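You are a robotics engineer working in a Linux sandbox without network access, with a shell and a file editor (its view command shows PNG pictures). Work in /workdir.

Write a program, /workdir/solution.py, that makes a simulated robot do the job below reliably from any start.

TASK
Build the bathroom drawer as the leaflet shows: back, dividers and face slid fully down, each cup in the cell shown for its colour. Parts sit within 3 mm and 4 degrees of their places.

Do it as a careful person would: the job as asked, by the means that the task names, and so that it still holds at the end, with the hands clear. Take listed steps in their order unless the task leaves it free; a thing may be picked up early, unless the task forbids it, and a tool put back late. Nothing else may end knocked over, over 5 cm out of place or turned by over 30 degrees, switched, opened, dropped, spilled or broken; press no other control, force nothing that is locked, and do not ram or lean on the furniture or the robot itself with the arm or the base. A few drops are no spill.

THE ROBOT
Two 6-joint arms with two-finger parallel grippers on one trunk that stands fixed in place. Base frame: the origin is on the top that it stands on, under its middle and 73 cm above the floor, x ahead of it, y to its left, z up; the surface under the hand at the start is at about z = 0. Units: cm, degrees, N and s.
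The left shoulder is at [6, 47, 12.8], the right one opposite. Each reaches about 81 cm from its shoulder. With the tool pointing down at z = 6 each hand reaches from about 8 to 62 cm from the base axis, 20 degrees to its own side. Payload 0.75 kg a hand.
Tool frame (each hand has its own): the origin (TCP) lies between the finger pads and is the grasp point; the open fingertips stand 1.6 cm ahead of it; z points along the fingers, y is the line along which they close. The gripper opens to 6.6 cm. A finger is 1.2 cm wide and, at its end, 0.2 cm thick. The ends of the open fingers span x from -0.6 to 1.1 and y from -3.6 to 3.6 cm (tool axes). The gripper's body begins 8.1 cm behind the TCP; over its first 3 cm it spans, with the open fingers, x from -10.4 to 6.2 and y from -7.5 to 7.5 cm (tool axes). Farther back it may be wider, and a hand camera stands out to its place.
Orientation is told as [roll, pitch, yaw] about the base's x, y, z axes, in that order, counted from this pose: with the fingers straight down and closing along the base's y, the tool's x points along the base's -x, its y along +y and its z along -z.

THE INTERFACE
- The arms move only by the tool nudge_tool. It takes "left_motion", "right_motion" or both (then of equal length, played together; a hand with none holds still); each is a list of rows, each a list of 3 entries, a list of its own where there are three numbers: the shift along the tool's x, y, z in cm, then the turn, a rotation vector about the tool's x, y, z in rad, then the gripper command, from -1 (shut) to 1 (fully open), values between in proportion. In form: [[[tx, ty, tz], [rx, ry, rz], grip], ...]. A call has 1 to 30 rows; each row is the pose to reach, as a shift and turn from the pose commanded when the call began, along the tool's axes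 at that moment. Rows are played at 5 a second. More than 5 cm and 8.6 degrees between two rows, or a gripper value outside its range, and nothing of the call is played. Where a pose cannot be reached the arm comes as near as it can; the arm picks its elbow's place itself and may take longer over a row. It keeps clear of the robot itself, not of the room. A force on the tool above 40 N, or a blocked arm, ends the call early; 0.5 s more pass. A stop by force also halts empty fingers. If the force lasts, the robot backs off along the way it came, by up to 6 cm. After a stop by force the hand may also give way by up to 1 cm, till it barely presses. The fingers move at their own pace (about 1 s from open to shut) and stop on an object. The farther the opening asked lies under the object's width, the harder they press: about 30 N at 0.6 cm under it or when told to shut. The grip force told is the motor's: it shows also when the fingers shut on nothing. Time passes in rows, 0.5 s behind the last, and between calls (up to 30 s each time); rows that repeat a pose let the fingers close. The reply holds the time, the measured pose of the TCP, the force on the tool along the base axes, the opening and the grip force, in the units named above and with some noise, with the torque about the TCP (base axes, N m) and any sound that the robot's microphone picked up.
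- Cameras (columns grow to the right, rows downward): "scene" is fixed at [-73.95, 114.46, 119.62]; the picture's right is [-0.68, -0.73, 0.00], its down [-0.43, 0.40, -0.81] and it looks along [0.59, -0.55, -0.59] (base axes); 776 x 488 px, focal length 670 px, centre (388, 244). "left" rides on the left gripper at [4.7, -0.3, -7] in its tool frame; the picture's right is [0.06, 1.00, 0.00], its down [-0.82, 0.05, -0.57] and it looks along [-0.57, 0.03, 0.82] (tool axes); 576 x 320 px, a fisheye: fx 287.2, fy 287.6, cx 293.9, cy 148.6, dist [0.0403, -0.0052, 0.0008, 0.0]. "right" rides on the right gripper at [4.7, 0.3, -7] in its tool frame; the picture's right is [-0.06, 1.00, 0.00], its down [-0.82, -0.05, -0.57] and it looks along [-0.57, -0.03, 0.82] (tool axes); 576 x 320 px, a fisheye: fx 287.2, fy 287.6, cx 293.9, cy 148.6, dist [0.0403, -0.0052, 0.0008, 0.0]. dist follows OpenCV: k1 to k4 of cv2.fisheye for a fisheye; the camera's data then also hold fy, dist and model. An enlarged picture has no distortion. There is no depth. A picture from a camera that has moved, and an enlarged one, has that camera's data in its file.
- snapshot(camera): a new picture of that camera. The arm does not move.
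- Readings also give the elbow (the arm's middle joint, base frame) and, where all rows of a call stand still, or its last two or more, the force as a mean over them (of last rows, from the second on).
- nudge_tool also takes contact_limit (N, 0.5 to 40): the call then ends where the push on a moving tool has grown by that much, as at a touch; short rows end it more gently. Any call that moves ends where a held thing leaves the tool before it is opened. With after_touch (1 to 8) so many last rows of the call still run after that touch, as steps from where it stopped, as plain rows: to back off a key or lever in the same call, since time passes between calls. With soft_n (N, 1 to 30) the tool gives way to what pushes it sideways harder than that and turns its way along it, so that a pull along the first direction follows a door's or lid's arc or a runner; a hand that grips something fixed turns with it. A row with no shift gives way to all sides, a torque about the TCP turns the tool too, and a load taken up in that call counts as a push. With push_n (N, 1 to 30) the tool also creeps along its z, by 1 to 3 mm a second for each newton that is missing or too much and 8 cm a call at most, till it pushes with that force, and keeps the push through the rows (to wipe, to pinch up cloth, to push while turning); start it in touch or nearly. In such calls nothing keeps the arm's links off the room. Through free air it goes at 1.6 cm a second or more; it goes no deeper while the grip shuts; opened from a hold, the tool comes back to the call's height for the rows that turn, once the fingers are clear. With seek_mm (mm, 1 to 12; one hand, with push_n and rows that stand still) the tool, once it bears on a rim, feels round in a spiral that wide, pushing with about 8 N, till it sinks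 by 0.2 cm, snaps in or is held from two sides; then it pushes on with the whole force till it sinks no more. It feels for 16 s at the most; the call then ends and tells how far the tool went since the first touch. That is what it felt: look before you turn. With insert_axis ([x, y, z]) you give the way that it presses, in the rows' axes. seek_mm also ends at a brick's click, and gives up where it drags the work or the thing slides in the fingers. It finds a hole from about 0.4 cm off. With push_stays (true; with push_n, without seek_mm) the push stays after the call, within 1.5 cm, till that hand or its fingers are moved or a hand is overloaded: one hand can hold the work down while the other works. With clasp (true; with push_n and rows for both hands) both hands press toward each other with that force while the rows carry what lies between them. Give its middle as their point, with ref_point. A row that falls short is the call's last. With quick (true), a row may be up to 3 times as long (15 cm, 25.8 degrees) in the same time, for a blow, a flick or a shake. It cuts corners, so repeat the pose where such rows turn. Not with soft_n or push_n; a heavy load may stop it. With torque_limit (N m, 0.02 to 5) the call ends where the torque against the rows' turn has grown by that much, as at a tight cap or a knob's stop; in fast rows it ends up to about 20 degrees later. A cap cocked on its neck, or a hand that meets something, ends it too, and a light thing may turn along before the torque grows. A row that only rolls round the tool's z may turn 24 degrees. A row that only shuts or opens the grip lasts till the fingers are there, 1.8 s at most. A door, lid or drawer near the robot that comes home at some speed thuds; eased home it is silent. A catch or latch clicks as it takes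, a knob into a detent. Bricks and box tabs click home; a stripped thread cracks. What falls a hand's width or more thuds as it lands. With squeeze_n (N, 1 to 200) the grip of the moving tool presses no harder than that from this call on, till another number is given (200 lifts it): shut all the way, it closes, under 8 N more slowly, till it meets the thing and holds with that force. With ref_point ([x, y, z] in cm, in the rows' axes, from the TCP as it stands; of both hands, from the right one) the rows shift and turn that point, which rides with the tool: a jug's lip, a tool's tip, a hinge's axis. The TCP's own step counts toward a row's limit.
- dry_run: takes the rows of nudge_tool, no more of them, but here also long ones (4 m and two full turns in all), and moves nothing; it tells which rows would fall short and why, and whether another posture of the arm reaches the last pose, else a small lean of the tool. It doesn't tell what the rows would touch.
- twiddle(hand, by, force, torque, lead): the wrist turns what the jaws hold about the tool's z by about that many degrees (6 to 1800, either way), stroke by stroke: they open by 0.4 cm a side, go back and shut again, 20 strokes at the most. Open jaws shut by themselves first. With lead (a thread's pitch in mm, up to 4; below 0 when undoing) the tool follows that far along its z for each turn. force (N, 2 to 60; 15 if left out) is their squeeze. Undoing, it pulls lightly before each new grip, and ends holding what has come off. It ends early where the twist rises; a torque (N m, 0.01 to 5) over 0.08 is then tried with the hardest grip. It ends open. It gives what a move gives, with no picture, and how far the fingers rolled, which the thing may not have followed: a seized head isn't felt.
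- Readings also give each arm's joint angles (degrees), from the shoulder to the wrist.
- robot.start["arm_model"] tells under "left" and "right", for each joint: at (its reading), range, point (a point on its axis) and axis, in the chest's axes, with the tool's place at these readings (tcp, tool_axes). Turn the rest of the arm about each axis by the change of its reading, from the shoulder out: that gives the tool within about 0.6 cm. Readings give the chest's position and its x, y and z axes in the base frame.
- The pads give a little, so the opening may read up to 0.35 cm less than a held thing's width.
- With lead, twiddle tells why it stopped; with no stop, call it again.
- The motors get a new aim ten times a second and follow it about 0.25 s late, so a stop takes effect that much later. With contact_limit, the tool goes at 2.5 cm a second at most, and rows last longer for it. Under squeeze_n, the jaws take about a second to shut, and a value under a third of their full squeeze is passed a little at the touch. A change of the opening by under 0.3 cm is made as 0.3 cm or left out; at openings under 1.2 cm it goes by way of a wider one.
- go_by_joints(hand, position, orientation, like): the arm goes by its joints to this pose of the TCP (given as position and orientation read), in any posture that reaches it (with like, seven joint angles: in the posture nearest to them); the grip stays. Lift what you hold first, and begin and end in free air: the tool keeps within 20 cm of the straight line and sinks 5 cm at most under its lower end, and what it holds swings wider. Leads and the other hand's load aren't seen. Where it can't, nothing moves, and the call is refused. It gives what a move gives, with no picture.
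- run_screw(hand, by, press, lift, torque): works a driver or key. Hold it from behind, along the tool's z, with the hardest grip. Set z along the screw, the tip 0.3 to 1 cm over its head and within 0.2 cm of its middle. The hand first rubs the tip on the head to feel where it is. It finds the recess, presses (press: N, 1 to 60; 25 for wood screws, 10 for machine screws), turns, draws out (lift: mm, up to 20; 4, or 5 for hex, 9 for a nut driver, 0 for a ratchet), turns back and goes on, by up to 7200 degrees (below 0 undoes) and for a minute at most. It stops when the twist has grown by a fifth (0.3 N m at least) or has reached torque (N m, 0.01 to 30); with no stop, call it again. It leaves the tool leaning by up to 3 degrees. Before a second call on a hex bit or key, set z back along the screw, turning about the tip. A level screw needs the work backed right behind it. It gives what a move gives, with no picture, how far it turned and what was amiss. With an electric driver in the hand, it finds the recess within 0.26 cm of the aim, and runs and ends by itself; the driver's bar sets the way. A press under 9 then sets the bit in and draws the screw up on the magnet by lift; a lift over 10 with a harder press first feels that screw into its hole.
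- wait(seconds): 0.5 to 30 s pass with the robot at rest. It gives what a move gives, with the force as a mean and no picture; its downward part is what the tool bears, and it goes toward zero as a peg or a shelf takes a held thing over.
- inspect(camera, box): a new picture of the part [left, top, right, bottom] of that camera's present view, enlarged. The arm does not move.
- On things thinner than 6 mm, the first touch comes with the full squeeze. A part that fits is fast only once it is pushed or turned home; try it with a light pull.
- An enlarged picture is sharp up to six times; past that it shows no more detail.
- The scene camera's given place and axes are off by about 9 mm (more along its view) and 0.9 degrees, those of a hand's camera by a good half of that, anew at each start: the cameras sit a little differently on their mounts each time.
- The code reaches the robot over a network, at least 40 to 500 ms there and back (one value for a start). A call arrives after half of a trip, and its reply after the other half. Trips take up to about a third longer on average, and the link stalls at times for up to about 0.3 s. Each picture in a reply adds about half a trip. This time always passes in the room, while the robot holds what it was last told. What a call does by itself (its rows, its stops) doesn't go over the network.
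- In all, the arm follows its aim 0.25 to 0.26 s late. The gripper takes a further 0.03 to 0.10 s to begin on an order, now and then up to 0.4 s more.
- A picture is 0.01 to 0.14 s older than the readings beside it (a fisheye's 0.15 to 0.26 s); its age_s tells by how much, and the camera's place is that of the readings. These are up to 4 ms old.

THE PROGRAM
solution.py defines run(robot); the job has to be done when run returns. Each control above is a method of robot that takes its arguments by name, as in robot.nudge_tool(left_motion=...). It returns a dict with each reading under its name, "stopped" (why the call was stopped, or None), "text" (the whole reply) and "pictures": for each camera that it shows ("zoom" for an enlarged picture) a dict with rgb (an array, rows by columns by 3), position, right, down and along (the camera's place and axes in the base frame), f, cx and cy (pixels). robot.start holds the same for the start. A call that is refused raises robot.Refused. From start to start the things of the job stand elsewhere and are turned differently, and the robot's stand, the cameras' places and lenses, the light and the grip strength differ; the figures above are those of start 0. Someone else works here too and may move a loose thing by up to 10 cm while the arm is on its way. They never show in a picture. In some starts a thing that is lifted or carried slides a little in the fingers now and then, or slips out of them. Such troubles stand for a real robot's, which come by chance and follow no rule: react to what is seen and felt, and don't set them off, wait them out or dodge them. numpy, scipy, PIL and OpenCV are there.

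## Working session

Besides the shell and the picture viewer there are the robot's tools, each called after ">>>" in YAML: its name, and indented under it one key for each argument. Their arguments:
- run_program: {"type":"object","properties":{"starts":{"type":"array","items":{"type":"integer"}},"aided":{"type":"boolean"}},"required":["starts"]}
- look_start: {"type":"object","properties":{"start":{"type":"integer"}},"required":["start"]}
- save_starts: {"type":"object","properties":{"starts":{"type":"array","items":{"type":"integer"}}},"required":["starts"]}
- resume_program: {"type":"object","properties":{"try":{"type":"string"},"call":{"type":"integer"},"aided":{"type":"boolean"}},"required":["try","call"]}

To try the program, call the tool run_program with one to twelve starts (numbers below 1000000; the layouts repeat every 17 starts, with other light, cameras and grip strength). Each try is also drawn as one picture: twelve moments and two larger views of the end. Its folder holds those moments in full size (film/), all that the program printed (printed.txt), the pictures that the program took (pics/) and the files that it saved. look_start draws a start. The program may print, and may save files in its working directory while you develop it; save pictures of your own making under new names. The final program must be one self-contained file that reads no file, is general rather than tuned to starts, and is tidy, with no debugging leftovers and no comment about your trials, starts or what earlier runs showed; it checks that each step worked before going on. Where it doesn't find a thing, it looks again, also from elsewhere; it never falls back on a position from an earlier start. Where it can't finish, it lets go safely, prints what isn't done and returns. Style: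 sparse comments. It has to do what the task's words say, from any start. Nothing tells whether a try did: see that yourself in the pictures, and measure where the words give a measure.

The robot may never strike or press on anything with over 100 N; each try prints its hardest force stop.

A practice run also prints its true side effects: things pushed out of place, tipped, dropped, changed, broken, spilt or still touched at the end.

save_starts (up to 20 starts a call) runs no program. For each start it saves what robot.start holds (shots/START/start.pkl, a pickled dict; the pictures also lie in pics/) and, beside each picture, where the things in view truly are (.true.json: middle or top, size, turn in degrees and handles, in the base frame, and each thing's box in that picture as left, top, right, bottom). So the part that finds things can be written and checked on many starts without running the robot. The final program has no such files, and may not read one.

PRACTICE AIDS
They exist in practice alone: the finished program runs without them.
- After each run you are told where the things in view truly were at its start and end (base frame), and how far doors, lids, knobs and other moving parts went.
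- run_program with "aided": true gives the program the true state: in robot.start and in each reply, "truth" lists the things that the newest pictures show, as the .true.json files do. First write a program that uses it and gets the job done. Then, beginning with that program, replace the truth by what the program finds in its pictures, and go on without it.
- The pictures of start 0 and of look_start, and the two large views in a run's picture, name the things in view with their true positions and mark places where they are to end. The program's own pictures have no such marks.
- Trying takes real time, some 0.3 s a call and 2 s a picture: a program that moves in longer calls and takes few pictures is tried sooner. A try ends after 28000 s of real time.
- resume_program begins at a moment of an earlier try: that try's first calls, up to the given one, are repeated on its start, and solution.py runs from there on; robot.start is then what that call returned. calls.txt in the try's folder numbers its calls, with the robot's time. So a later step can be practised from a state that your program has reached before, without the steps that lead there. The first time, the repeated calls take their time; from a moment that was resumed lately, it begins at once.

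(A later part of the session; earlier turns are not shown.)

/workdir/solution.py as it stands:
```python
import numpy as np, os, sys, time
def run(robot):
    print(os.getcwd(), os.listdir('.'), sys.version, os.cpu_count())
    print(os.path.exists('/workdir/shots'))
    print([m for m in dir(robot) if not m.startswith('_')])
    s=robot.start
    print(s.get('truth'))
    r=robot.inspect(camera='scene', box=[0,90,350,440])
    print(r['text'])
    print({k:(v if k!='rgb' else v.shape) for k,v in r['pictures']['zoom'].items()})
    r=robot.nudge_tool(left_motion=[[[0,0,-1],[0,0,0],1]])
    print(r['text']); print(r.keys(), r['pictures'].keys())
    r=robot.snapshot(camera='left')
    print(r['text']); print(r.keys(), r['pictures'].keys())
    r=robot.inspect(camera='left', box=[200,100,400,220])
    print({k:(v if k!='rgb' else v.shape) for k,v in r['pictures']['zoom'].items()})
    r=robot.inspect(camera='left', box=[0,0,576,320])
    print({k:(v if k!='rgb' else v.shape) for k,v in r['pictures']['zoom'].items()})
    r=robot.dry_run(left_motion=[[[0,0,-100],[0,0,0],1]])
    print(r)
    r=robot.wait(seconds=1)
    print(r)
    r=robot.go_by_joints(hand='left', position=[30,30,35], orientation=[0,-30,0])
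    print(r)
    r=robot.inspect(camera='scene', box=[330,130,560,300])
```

```bash
mkdir -p /workdir/src /workdir/exp && cd /workdir && cat > src/a_geom.py <<'EOF'
import itertools
import math

import cv2
import numpy as np
from scipy.spatial.transform import Rotation

# ---------------------------------------------------------------- geometry

EX, EY, EZ = np.eye(3)
DOWN = np.diag([-1.0, 1.0, -1.0])
rad, deg = np.radians, np.degrees


def unit(v):
    v = np.asarray(v, float)
    return v / (np.linalg.norm(v) + 1e-12)


def rot(v):
    return cv2.Rodrigues(np.asarray(v, float).reshape(3, 1))[0]


def rotvec(R):
    return Rotation.from_matrix(R).as_rotvec()


def rx(a):
    c, s = math.cos(rad(a)), math.sin(rad(a))
    return np.array([[1, 0, 0], [0, c, -s], [0, s, c]])


def ry(a):
    c, s = math.cos(rad(a)), math.sin(rad(a))
    return np.array([[c, 0, s], [0, 1, 0], [-s, 0, c]])


def rz(a):
    c, s = math.cos(rad(a)), math.sin(rad(a))
    return np.array([[c, -s, 0], [s, c, 0], [0, 0, 1]])


def pose(p=(0, 0, 0), R=None):
    T = np.eye(4)
    T[:3, 3] = p
    if R is not None:
        T[:3, :3] = R
    return T


def inv(T):
    R = T[:3, :3].T
    return pose(-R @ T[:3, 3], R)


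def apply(T, P):
    return np.asarray(P, float) @ T[:3, :3].T + T[:3, 3]


def shifted(T, d):
    return pose(T[:3, 3] + d, T[:3, :3])


def gap(A, B):
    """Distance in cm and angle in degrees between two poses."""
    c = (np.trace(A[:3, :3].T @ B[:3, :3]) - 1) / 2
    return float(np.linalg.norm(A[:3, 3] - B[:3, 3])), math.degrees(math.acos(max(-1, min(1, c))))


def blend(A, B, t):
    R = A[:3, :3] @ rot(t * rotvec(A[:3, :3].T @ B[:3, :3]))
    return pose(A[:3, 3] + t * (B[:3, 3] - A[:3, 3]), R)


def yaw_of(T):
    return math.degrees(math.atan2(T[1, 0], T[0, 0]))


def tilt_of(T):
    return math.degrees(math.acos(max(-1, min(1, T[2, 2]))))


def wrap(a, period=360):
    return (a + period / 2) % period - period / 2


def axes_zy(z, y):
    z = unit(z)
    y = unit(y - z * np.dot(y, z))
    return np.column_stack([np.cross(y, z), y, z])


def tool_pose(position, orientation):
    r, p, y = orientation
    return pose(position, rz(y) @ ry(p) @ rx(r) @ DOWN)


def tool_angles(T):
    return Rotation.from_matrix(T[:3, :3] @ DOWN).as_euler("xyz", degrees=True)


class Chain:
    """Kinematics of one arm; joints as read, without the dummy third one."""

    def __init__(self, model, chest):
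        keep = [0, 1, 3, 4, 5, 6]
        points = np.array(model["point"], float)
        self.limits = np.array(model["range"], float)[keep]
        self.shoulder = points[1] + np.asarray(chest, float)
        self.sign = float(np.sign(model["axis"][0][2]))
        self.upper = np.linalg.norm(points[3] - points[1])
        self.fore = np.linalg.norm(points[5] - points[3])
        self.hand = np.linalg.norm(np.array(model["tcp"]) - points[5])
        d = rz(-self.sign * model["at"][0]) @ (points[3] - points[1])
        self.crank = math.degrees(math.atan2(d[0], d[2])) - model["at"][1]

    def links(self, q):
        s = self.sign
        R1 = rz(s * q[0])
        elbow = self.shoulder + R1 @ ry(q[1] + self.crank)[:, 2] * self.upper
        R3 = R1 @ ry(q[1] + q[2])
        wrist = elbow + R3[:, 2] * self.fore
        R = R3 @ rz(s * q[3]) @ ry(q[4]) @ rz(s * q[5])
        return elbow, wrist, pose(wrist + R[:, 2] * self.hand, R)

    def fk(self, q):
        return self.links(q)[2]

    def solve(self, T, margin=3.0):
        s = self.sign
        d = T[:3, 3] - T[:3, 2] * self.hand - self.shoulder
        r, dist = math.hypot(d[0], d[1]), np.linalg.norm(d)
        c = (dist ** 2 - self.upper ** 2 - self.fore ** 2) / (2 * self.upper * self.fore)
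        if abs(c) >= math.cos(rad(4 * margin)):
            return []
        bend = math.acos(c)
        lift = math.atan2(r, d[2]) - math.atan2(self.fore * math.sin(bend), self.upper + self.fore * c)
        q1 = math.degrees(math.atan2(d[1], d[0]))
        q2 = math.degrees(lift) - self.crank
        q3 = math.degrees(bend) + self.crank
        W = (rz(q1) @ ry(q2 + q3)).T @ T[:3, :3]
        q5 = math.degrees(math.acos(max(-1, min(1, W[2, 2]))))
        q4 = math.degrees(math.atan2(W[1, 2], W[0, 2]))
        q6 = math.degrees(math.atan2(W[2, 1], -W[2, 0]))
        found = [np.array([s * q1, q2, q3, s * q4, q5, s * q6]),
                 np.array([s * q1, q2, q3, s * wrap(q4 + 180), -q5, s * wrap(q6 + 180)])]
        return [q for q in found if self.room(q) >= margin]

    def room(self, q):
        return float(min((q - self.limits[:, 0]).min(), (self.limits[:, 1] - q).min()))

    def ik(self, T, near=None, margin=3.0):
        found = self.solve(T, margin)
        if near is None:
            found = [q for q in found if q[4] > 0]
            return found[0] if found else None
        return min(found, key=lambda q: np.abs(q - near).max(), default=None)
EOF
cat > exp/base0.py <<'EOF'

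import pickle
CAM={'left':pose([4.7,-0.3,-7],np.array([[0.06,1,0],[-0.82,0.05,-0.57],[-0.57,0.03,0.82]]).T),
     'right':pose([4.7,0.3,-7],np.array([[-0.06,1,0],[-0.82,-0.05,-0.57],[-0.57,-0.03,0.82]]).T)}
class X:
    def __init__(s,robot):
        s.r=robot; st=robot.start; s.last=st
        s.ch={h:Chain(st['arm_model'][h],st['chest position']) for h in ('left','right')}
        s.log=[]
        s.cmd={h:s.T(h) for h in s.ch}
        s.grip={h:1 for h in s.ch}
    def T(s,h): return tool_pose(s.last[h+'_position'],s.last[h+'_orientation'])
    def q(s,h): return np.array(s.last[h+'_joint angles'])[[0,1,3,4,5,6]]
    def go(s,h,T):
        q=s.ch[h].ik(T)
        if q is None: print('no ik',h,T[:3,3].round(1)); return False
        try:
            s.last=s.r.go_by_joints(hand=h,position=T[:3,3].tolist(),orientation=tool_angles(T).tolist(),like=np.insert(q,2,0).tolist())
        except s.r.Refused as e:
            print('refused',e); return False
        s.cmd[h]=T; return True
    def line(s,h,T,step=3,hold=1,grip=None,**kw):
        if grip is not None: s.grip[h]=grip
        A=s.cmd[h]; d,a=gap(A,T); n=max(1,int(np.ceil(max(d/step,a/7))))
        rows=[]
        for i in list(range(1,n+1))+[n]*hold:
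            D=inv(A)@blend(A,T,i/n); rows.append([D[:3,3].tolist(),rotvec(D[:3,:3]).tolist(),s.grip[h]])
        s.last=s.r.nudge_tool(**{h+'_motion':rows},**kw); s.cmd[h]=T
        if s.last['stopped']: print('stopped',s.last['stopped'])
    def view(s,h,eye,target,ydir,up=20):
        z=unit(np.array(target,float)-eye); R=axes_zy(z,np.array(ydir,float))@ry(34.8-up)
        return pose(np.array(eye)-R@CAM[h][:3,3],R)
    def pic(s,h,box,name):
        r=s.r.inspect(camera=h,box=[int(b) for b in box]); p=r['pictures']['zoom']
        s.log.append(dict(name=name,cam=h,box=box,pic=p,last={k:v for k,v in s.last.items() if k not in('pictures','text')},cmd=dict(s.cmd),truth=r.get('truth')))
        return p
    def save(s): pickle.dump(s.log,open('log.pkl','wb'))
EOF
cat > exp/e1.py <<'EOF'
def run(robot):
    x=X(robot); L,R='left','right'
    def look(h,eye,tg,yd,name,half=60,wide=False):
        if x.go(h,x.view(h,np.array(eye,float),tg,yd)):
            x.last=robot.wait(seconds=0.5)
            if wide: x.pic(h,[0,0,576,320],name+'w')
            x.pic(h,[294-half,0,294+half,96],name)
    # start 11: shell at 33.6,4 yaw -90 (front to the robot)
    look(L,[25,42,32],[57,42,13],[0,1,0],'leaflet',200)
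    look(L,[30,30,25],[52,27,9],[0,1,0],'above',70)
    look(L,[32,6,42],[33.6,4,5],[0,1,0],'top',110)
    look(L,[34,12,26],[34,-8,6],[1,0,0],'side',120)
    look(L,[41,1,20],[41,-8.5,7],[1,0,0],'groove',60)
    look(L,[41,-6,22],[41,-8.5,8],[1,0,0],'groovetop',50)
    look(L,[24,14,24],[23.5,12,7],[1,0,0],'keytop',50)
    look(L,[33,27,38],[33.5,27,5],[0,1,0],'shorttop',100)
    look(L,[33.5,44,24],[33.5,30,3],[1,0,0],'shortside',120)
    x.go(L,pose([25,35,32],DOWN))
    look(R,[31.5,-24,42],[31.5,-24,5],[0,1,0],'racktop',110)
    look(R,[31.5,-5,28],[31.5,-20,4],[1,0,0],'rackside',130)
    look(R,[14,-8,24],[24,0,5],[0,1,0],'front',130)
    look(R,[31.5,-50,26],[31.5,-31,6],[-1,0,0],'face',140)
    x.save()
EOF
cat src/a_geom.py exp/base0.py exp/e1.py > solution.py
```

```text
(no output)
```

>>> run_program:
  starts: [11]
  aided: true

```text
start 11: the program ran to its end; ended at 33 s after 28 calls; force stops 0; side effects: none; picture: runs/003_start11/film.png
truly, at the start (base frame, cm): drawer shell middle [33.6, 4.0, 4.7], turned -90.0 degrees; drawer back middle [31.5, -24.8, 4.4], turned 0.0 degrees; long divider middle [31.5, -16.0, 3.5], turned 0.0 degrees; long divider middle [31.5, -20.3, 3.5], turned 0.0 degrees; short divider middle [33.5, 23.0, 3.5], turned 0.0 degrees; short divider middle [33.5, 27.0, 3.5], turned 0.0 degrees; short divider middle [33.5, 31.0, 3.5], turned 0.0 degrees; square cup middle [14.3, 10.7, 3.8], turned -77.0 degrees; square cup middle [35.3, 38.5, 4.3], turned -90.0 degrees; square cup middle [42.9, 38.5, 4.3], turned -90.0 degrees; square cup middle [26.3, 48.4, 2.5], turned -75.0 degrees; bathroom drawer face middle [31.5, -31.3, 6.0], turned 0.0 degrees; drawer kit board middle [31.5, 4.0, 1.4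], turned -90.0 degrees; leaflet middle [56.8, 42.0, 13.3], turned -90.0 degrees
truly, at the end (base frame, cm): drawer shell middle [33.6, 4.0, 4.7], turned -90.0 degrees; drawer back middle [31.5, -24.8, 4.4], turned 0.0 degrees; long divider middle [31.5, -16.0, 3.5], turned 0.0 degrees; long divider middle [31.5, -20.3, 3.5], turned 0.0 degrees; short divider middle [33.5, 23.0, 3.5], turned 0.0 degrees; short divider middle [33.5, 27.0, 3.5], turned 0.0 degrees; short divider middle [33.5, 31.0, 3.5], turned 0.0 degrees; square cup middle [14.3, 10.7, 3.8], turned -77.0 degrees; square cup middle [35.3, 38.5, 4.3], turned -90.0 degrees; square cup middle [42.9, 38.5, 4.3], turned -90.0 degrees; square cup middle [26.3, 48.4, 2.5], turned -75.0 degrees; bathroom drawer face middle [31.5, -31.3, 6.0], turned 0.0 degrees; leaflet middle [56.8, 42.0, 13.3], turned -90.0 degrees; drawer kit board middle [31.5, 4.0, 1.4], turned -90.0 degrees
no ik left [35.1  5.9 34.2]
no ik left [41.3 -5.9 15.2]
no ik left [ 41.3 -10.1  14.6]
no ik right [ 34.3 -24.3  34. ]
```

```bash
cd /workdir; ls runs
```

```text
002_start14
003_start11
```

```bash
cd /workdir && cat > mont.py <<'EOF'
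import sys, pickle, cv2, numpy as np
def montage(ims, cols, out, size=None):
    if size: ims=[cv2.resize(i,size,interpolation=cv2.INTER_AREA) for i in ims]
    h=max(i.shape[0] for i in ims); w=max(i.shape[1] for i in ims)
    rows=(len(ims)+cols-1)//cols
    M=np.zeros((rows*h,cols*w,3),np.uint8)
    for k,i in enumerate(ims):
        M[k//cols*h:k//cols*h+i.shape[0],k%cols*w:k%cols*w+i.shape[1]]=i
    cv2.imwrite(out,M)
if __name__=='__main__':
    log=pickle.load(open(sys.argv[1],'rb'))
    sel=[int(a) for a in sys.argv[3:]] or range(len(log))
    ims=[]
    for k in sel:
        e=log[k]; im=np.ascontiguousarray(e['pic']['rgb'][...,::-1])
        cv2.putText(im,f"{k} {e['name']}",(4,16),0,0.55,(0,255,0),1)
        ims.append(im)
    montage(ims,int(sys.argv[2]),'view/m.png')
EOF
python3 mont.py runs/003_start11/log.pkl 3
```

```text
(no output)
```

View /workdir/view/m.png

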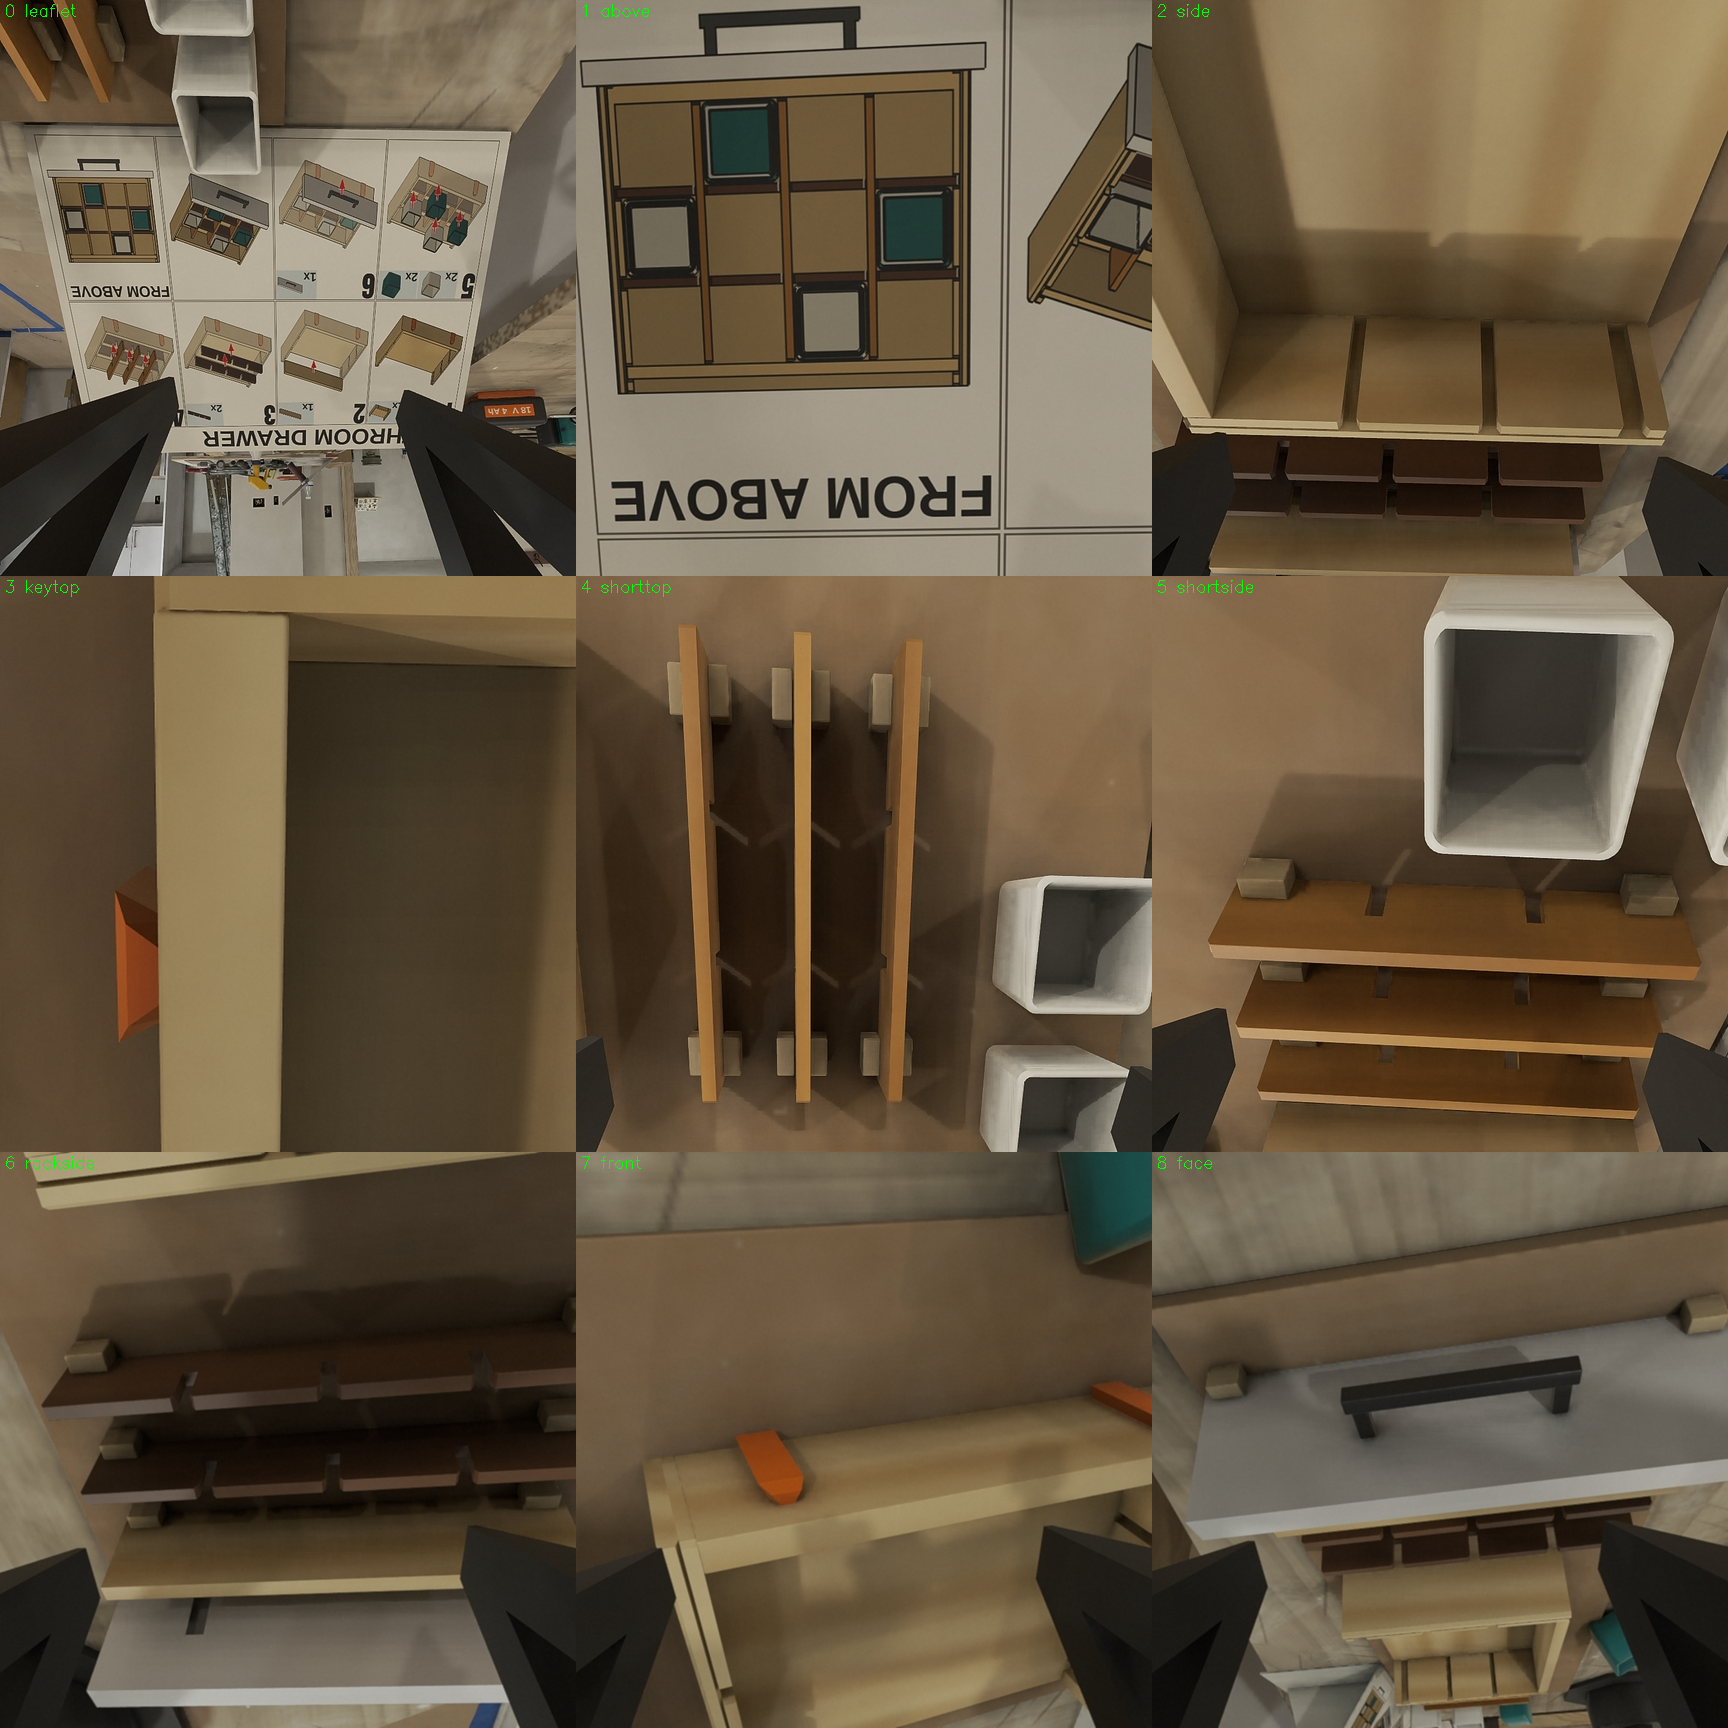

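```bash
cd /workdir && cat >> exp/base0.py <<'EOF'
    def look(s,h,eye,tg,name,half=60,wide=False,yd=None):
        eye=np.array(eye,float); best=None
        for a in range(0,360,15):
            for up in (15,22):
                T=s.view(h,eye,tg,rz(a)@EY+0.01*EZ,up); q=s.ch[h].ik(T,margin=5)
                if q is None or q[4]<20: continue
                low=min(apply(T,[[x,y,z] for x in(-10.4,6.2) for y in (-7.5,7.5) for z in (-8.1,-15)]+[[0,3.6,1.6],[0,-3.6,1.6]])[:,2])
                if low<12: continue
                c=abs(q[3])+abs(q[5])*0.3 if yd is None else -np.dot(T[:3,1],yd)
                if best is None or c<best[0]: best=(c,T,up)
        if best is None: print('no view',name); return
        if s.go(h,best[1]):
            s.last=s.r.wait(seconds=0.5)
            if wide: s.pic(h,[0,0,576,320],name+'w')
            p=s.r.snapshot(camera=h)['pictures'][h] if False else None
            v=148.6-287*rad(best[2])
            for hf in np.atleast_1d(half):
                s.pic(h,[294-hf,max(0,v-min(hf,v)),294+hf,v+min(hf,v)],name)
EOF
cat > exp/e2.py <<'EOF'
def run(robot):
    x=X(robot); L,R='left','right'
    x.look(L,[30,10,34],[33.6,4,5],'top',[125])
    x.look(L,[33,16.5,32],[34,15,7],'walltop',[125,60])
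    x.look(L,[41,16.5,24],[41,16,7],'groovetop',[100,35])
    x.look(L,[36,4,24],[37,16,5],'wallin',[130,50])
    x.look(L,[36,20,24],[37,-8,5],'wallin2',[130,50])
    x.look(L,[10,18,24],[23,7,4],'front',[130,50])
    x.look(L,[23.2,12,24],[23.2,12,6],'keytop',[130,35])
    x.look(L,[34,10,27],[33.5,24,3],'short',[130,50])
    x.look(L,[35.3,38.5,26],[35.3,38.5,6],'cuptop',[60])
    x.look(L,[22,38.5,20],[35.3,38.5,4],'cupside',[70])
    x.look(L,[20,30,30],[26.3,48.4,2.5],'cuplie',[50])
    x.go(L,pose([25,35,32],DOWN))
    x.look(R,[31.5,-20,34],[31.5,-22,5],'racktop',[135,50])
    x.look(R,[31.5,0,28],[31.5,-20,4],'rackside',[130,50])
    x.look(R,[31.5,-10,30],[31.5,-30,6],'faceback',[150,50])
    x.look(R,[31.5,-58,26],[31.5,-31,6],'face',[140])
    x.look(R,[31.5,-33,36],[31.5,-32,8],'facetop',[150])
    x.look(R,[14,-8,24],[24,2,5],'front',[150,50])
    x.look(R,[33,-8,32],[34,-4,7],'walltop',[140,60])
    x.save()
EOF
cat src/a_geom.py exp/base0.py exp/e2.py > solution.py
```

```text
(no output)
```

>>> run_program:
  starts: [11,28,45]
  aided: true

```text
start 11: the program ran to its end; ended at 64 s after 63 calls; force stops 0; side effects: none; picture: runs/004_start11/film.png
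truly, at the start (base frame, cm): drawer shell middle [33.6, 4.0, 4.7], turned -90.0 degrees; drawer back middle [31.5, -24.8, 4.4], turned 0.0 degrees; long divider middle [31.5, -16.0, 3.5], turned 0.0 degrees; long divider middle [31.5, -20.3, 3.5], turned 0.0 degrees; short divider middle [33.5, 23.0, 3.5], turned 0.0 degrees; short divider middle [33.5, 27.0, 3.5], turned 0.0 degrees; short divider middle [33.5, 31.0, 3.5], turned 0.0 degrees; square cup middle [14.3, 10.7, 3.8], turned -77.0 degrees; square cup middle [35.3, 38.5, 4.3], turned -90.0 degrees; square cup middle [42.9, 38.5, 4.3], turned -90.0 degrees; square cup middle [26.3, 48.4, 2.5], turned -75.0 degrees; bathroom drawer face middle [31.5, -31.3, 6.0], turned 0.0 degrees; drawer kit board middle [31.5, 4.0, 1.4], turned -90.0 degrees; leaflet middle [56.8, 42.0, 13.3], turned -90.0 degrees
truly, at the end (base frame, cm): drawer shell middle [33.6, 4.0, 4.7], turned -90.0 degrees; drawer back middle [31.5, -24.8, 4.4], turned 0.0 degrees; long divider middle [31.5, -16.0, 3.5], turned 0.0 degrees; long divider middle [31.5, -20.3, 3.5], turned 0.0 degrees; short divider middle [33.5, 23.0, 3.5], turned 0.0 degrees; short divider middle [33.5, 27.0, 3.5], turned 0.0 degrees; short divider middle [33.5, 31.0, 3.5], turned 0.0 degrees; square cup middle [14.3, 10.7, 3.8], turned -77.0 degrees; square cup middle [35.3, 38.5, 4.3], turned -90.0 degrees; square cup middle [42.9, 38.5, 4.3], turned -90.0 degrees; square cup middle [26.3, 48.4, 2.5], turned -75.0 degrees; bathroom drawer face middle [31.5, -31.3, 6.0], turned 0.0 degrees; drawer kit board middle [31.5, 4.0, 1.4], turned -90.0 degrees; leaflet middle [56.8, 42.0, 13.3], turned -90.0 degrees
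no view rackside

start 28: the program ran to its end; ended at 56 s after 58 calls; force stops 0; side effects: none; picture: runs/004_start28/film.png
truly, at the start (base frame, cm): drawer shell middle [33.6, 4.0, 4.7], turned -90.0 degrees; drawer back middle [31.5, -24.8, 4.4], turned 0.0 degrees; long divider middle [31.5, -16.0, 3.5], turned 0.0 degrees; long divider middle [31.5, -20.3, 3.5], turned 0.0 degrees; short divider middle [33.5, 23.0, 3.5], turned 0.0 degrees; short divider middle [33.5, 27.0, 3.5], turned 0.0 degrees; short divider middle [33.5, 31.0, 3.5], turned 0.0 degrees; square cup middle [14.3, 10.7, 3.8], turned -77.0 degrees; square cup middle [35.3, 38.5, 4.3], turned -90.0 degrees; square cup middle [42.9, 38.5, 4.3], turned -90.0 degrees; square cup middle [26.4, 48.4, 2.5], turned -75.0 degrees; bathroom drawer face middle [31.5, -31.3, 6.0], turned 0.0 degrees; drawer kit board middle [31.5, 4.0, 1.4], turned -90.0 degrees; leaflet middle [56.8, 42.0, 13.3], turned -90.0 degrees
truly, at the end (base frame, cm): drawer shell middle [33.6, 4.0, 4.7], turned -90.0 degrees; drawer back middle [31.5, -24.8, 4.4], turned 0.0 degrees; long divider middle [31.5, -16.0, 3.5], turned 0.0 degrees; long divider middle [31.5, -20.3, 3.5], turned 0.0 degrees; short divider middle [33.5, 23.0, 3.5], turned 0.0 degrees; short divider middle [33.5, 27.0, 3.5], turned 0.0 degrees; short divider middle [33.5, 31.0, 3.5], turned 0.0 degrees; square cup middle [14.3, 10.7, 3.8], turned -77.0 degrees; square cup middle [35.3, 38.5, 4.3], turned -90.0 degrees; square cup middle [42.9, 38.5, 4.3], turned -90.0 degrees; square cup middle [26.4, 48.4, 2.5], turned -75.0 degrees; bathroom drawer face middle [31.5, -31.3, 6.0], turned 0.0 degrees; drawer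 kit board middle [31.5, 4.0, 1.4], turned -90.0 degrees; leaflet middle [56.8, 42.0, 13.3], turned -90.0 degrees
refused it found no way there; nothing moved
refused it found no way there; nothing moved
no view rackside

start 45: the program ran to its end; ended at 65 s after 58 calls; force stops 0; side effects: none; picture: runs/004_start45/film.png
truly, at the start (base frame, cm): drawer shell middle [33.6, 4.0, 4.7], turned -90.0 degrees; drawer back middle [31.5, -24.8, 4.4], turned 0.0 degrees; long divider middle [31.5, -16.0, 3.5], turned 0.0 degrees; long divider middle [31.5, -20.3, 3.5], turned 0.0 degrees; short divider middle [33.5, 23.0, 3.5], turned 0.0 degrees; short divider middle [33.5, 27.0, 3.5], turned 0.0 degrees; short divider middle [33.5, 31.0, 3.5], turned 0.0 degrees; square cup middle [14.3, 10.7, 3.8], turned -77.0 degrees; square cup middle [35.3, 38.5, 4.3], turned -90.0 degrees; square cup middle [42.9, 38.5, 4.3], turned -90.0 degrees; square cup middle [26.4, 48.4, 2.5], turned -75.0 degrees; bathroom drawer face middle [31.5, -31.3, 6.0], turned 0.0 degrees; drawer kit board middle [31.5, 4.0, 1.4], turned -90.0 degrees; leaflet middle [56.8, 42.0, 13.3], turned -90.0 degrees
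truly, at the end (base frame, cm): drawer shell middle [33.6, 4.0, 4.7], turned -90.0 degrees; drawer back middle [31.5, -24.8, 4.4], turned 0.0 degrees; long divider middle [31.5, -16.0, 3.5], turned 0.0 degrees; long divider middle [31.5, -20.3, 3.5], turned 0.0 degrees; short divider middle [33.5, 23.0, 3.5], turned 0.0 degrees; short divider middle [33.5, 27.0, 3.5], turned 0.0 degrees; short divider middle [33.5, 31.0, 3.5], turned 0.0 degrees; square cup middle [14.3, 10.7, 3.8], turned -77.0 degrees; square cup middle [35.3, 38.5, 4.3], turned -90.0 degrees; square cup middle [42.9, 38.5, 4.3], turned -90.0 degrees; square cup middle [26.4, 48.4, 2.5], turned -75.0 degrees; bathroom drawer face middle [31.5, -31.3, 6.0], turned 0.0 degrees; drawer kit board middle [31.5, 4.0, 1.4], turned -90.0 degrees; leaflet middle [56.8, 42.0, 13.3], turned -90.0 degrees
refused it found no way there; nothing moved
refused it found no way there; nothing moved
no view rackside
```

```bash
cd /workdir; ls runs
```

```text
002_start14
003_start11
004_start11
004_start28
004_start45
```

```bash
cd /workdir; python3 mont.py runs/004_start11/log.pkl 3 0 1 2 3 4 5 6 9 10; cp view/m.png view/m1.png; python3 mont.py runs/004_start28/log.pkl 3 11 12 13 14 15 16 17 18 19 ; python3 -c "
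import pickle
for s in (11,28,45):
    print([ (k,e['name']) for k,e in enumerate(pickle.load(open(f'runs/004_start{s}/log.pkl','rb')))])"
```

```text
[(0, 'top'), (1, 'walltop'), (2, 'walltop'), (3, 'groovetop'), (4, 'groovetop'), (5, 'wallin'), (6, 'wallin'), (7, 'wallin2'), (8, 'wallin2'), (9, 'front'), (10, 'front'), (11, 'keytop'), (12, 'keytop'), (13, 'short'), (14, 'short'), (15, 'cuptop'), (16, 'cupside'), (17, 'cuplie'), (18, 'racktop'), (19, 'racktop'), (20, 'faceback'), (21, 'faceback'), (22, 'face'), (23, 'facetop'), (24, 'front'), (25, 'front'), (26, 'walltop'), (27, 'walltop')]
[(0, 'walltop'), (1, 'walltop'), (2, 'groovetop'), (3, 'groovetop'), (4, 'wallin'), (5, 'wallin'), (6, 'wallin2'), (7, 'wallin2'), (8, 'front'), (9, 'front'), (10, 'short'), (11, 'short'), (12, 'cuptop'), (13, 'cupside'), (14, 'cuplie'), (15, 'racktop'), (16, 'racktop'), (17, 'faceback'), (18, 'faceback'), (19, 'face'), (20, 'facetop'), (21, 'front'), (22, 'front'), (23, 'walltop'), (24, 'walltop')]
[(0, 'walltop'), (1, 'walltop'), (2, 'groovetop'), (3, 'groovetop'), (4, 'wallin'), (5, 'wallin'), (6, 'wallin2'), (7, 'wallin2'), (8, 'front'), (9, 'front'), (10, 'short'), (11, 'short'), (12, 'cuptop'), (13, 'cupside'), (14, 'cuplie'), (15, 'racktop'), (16, 'racktop'), (17, 'faceback'), (18, 'faceback'), (19, 'face'), (20, 'facetop'), (21, 'front'), (22, 'front'), (23, 'walltop'), (24, 'walltop')]
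```

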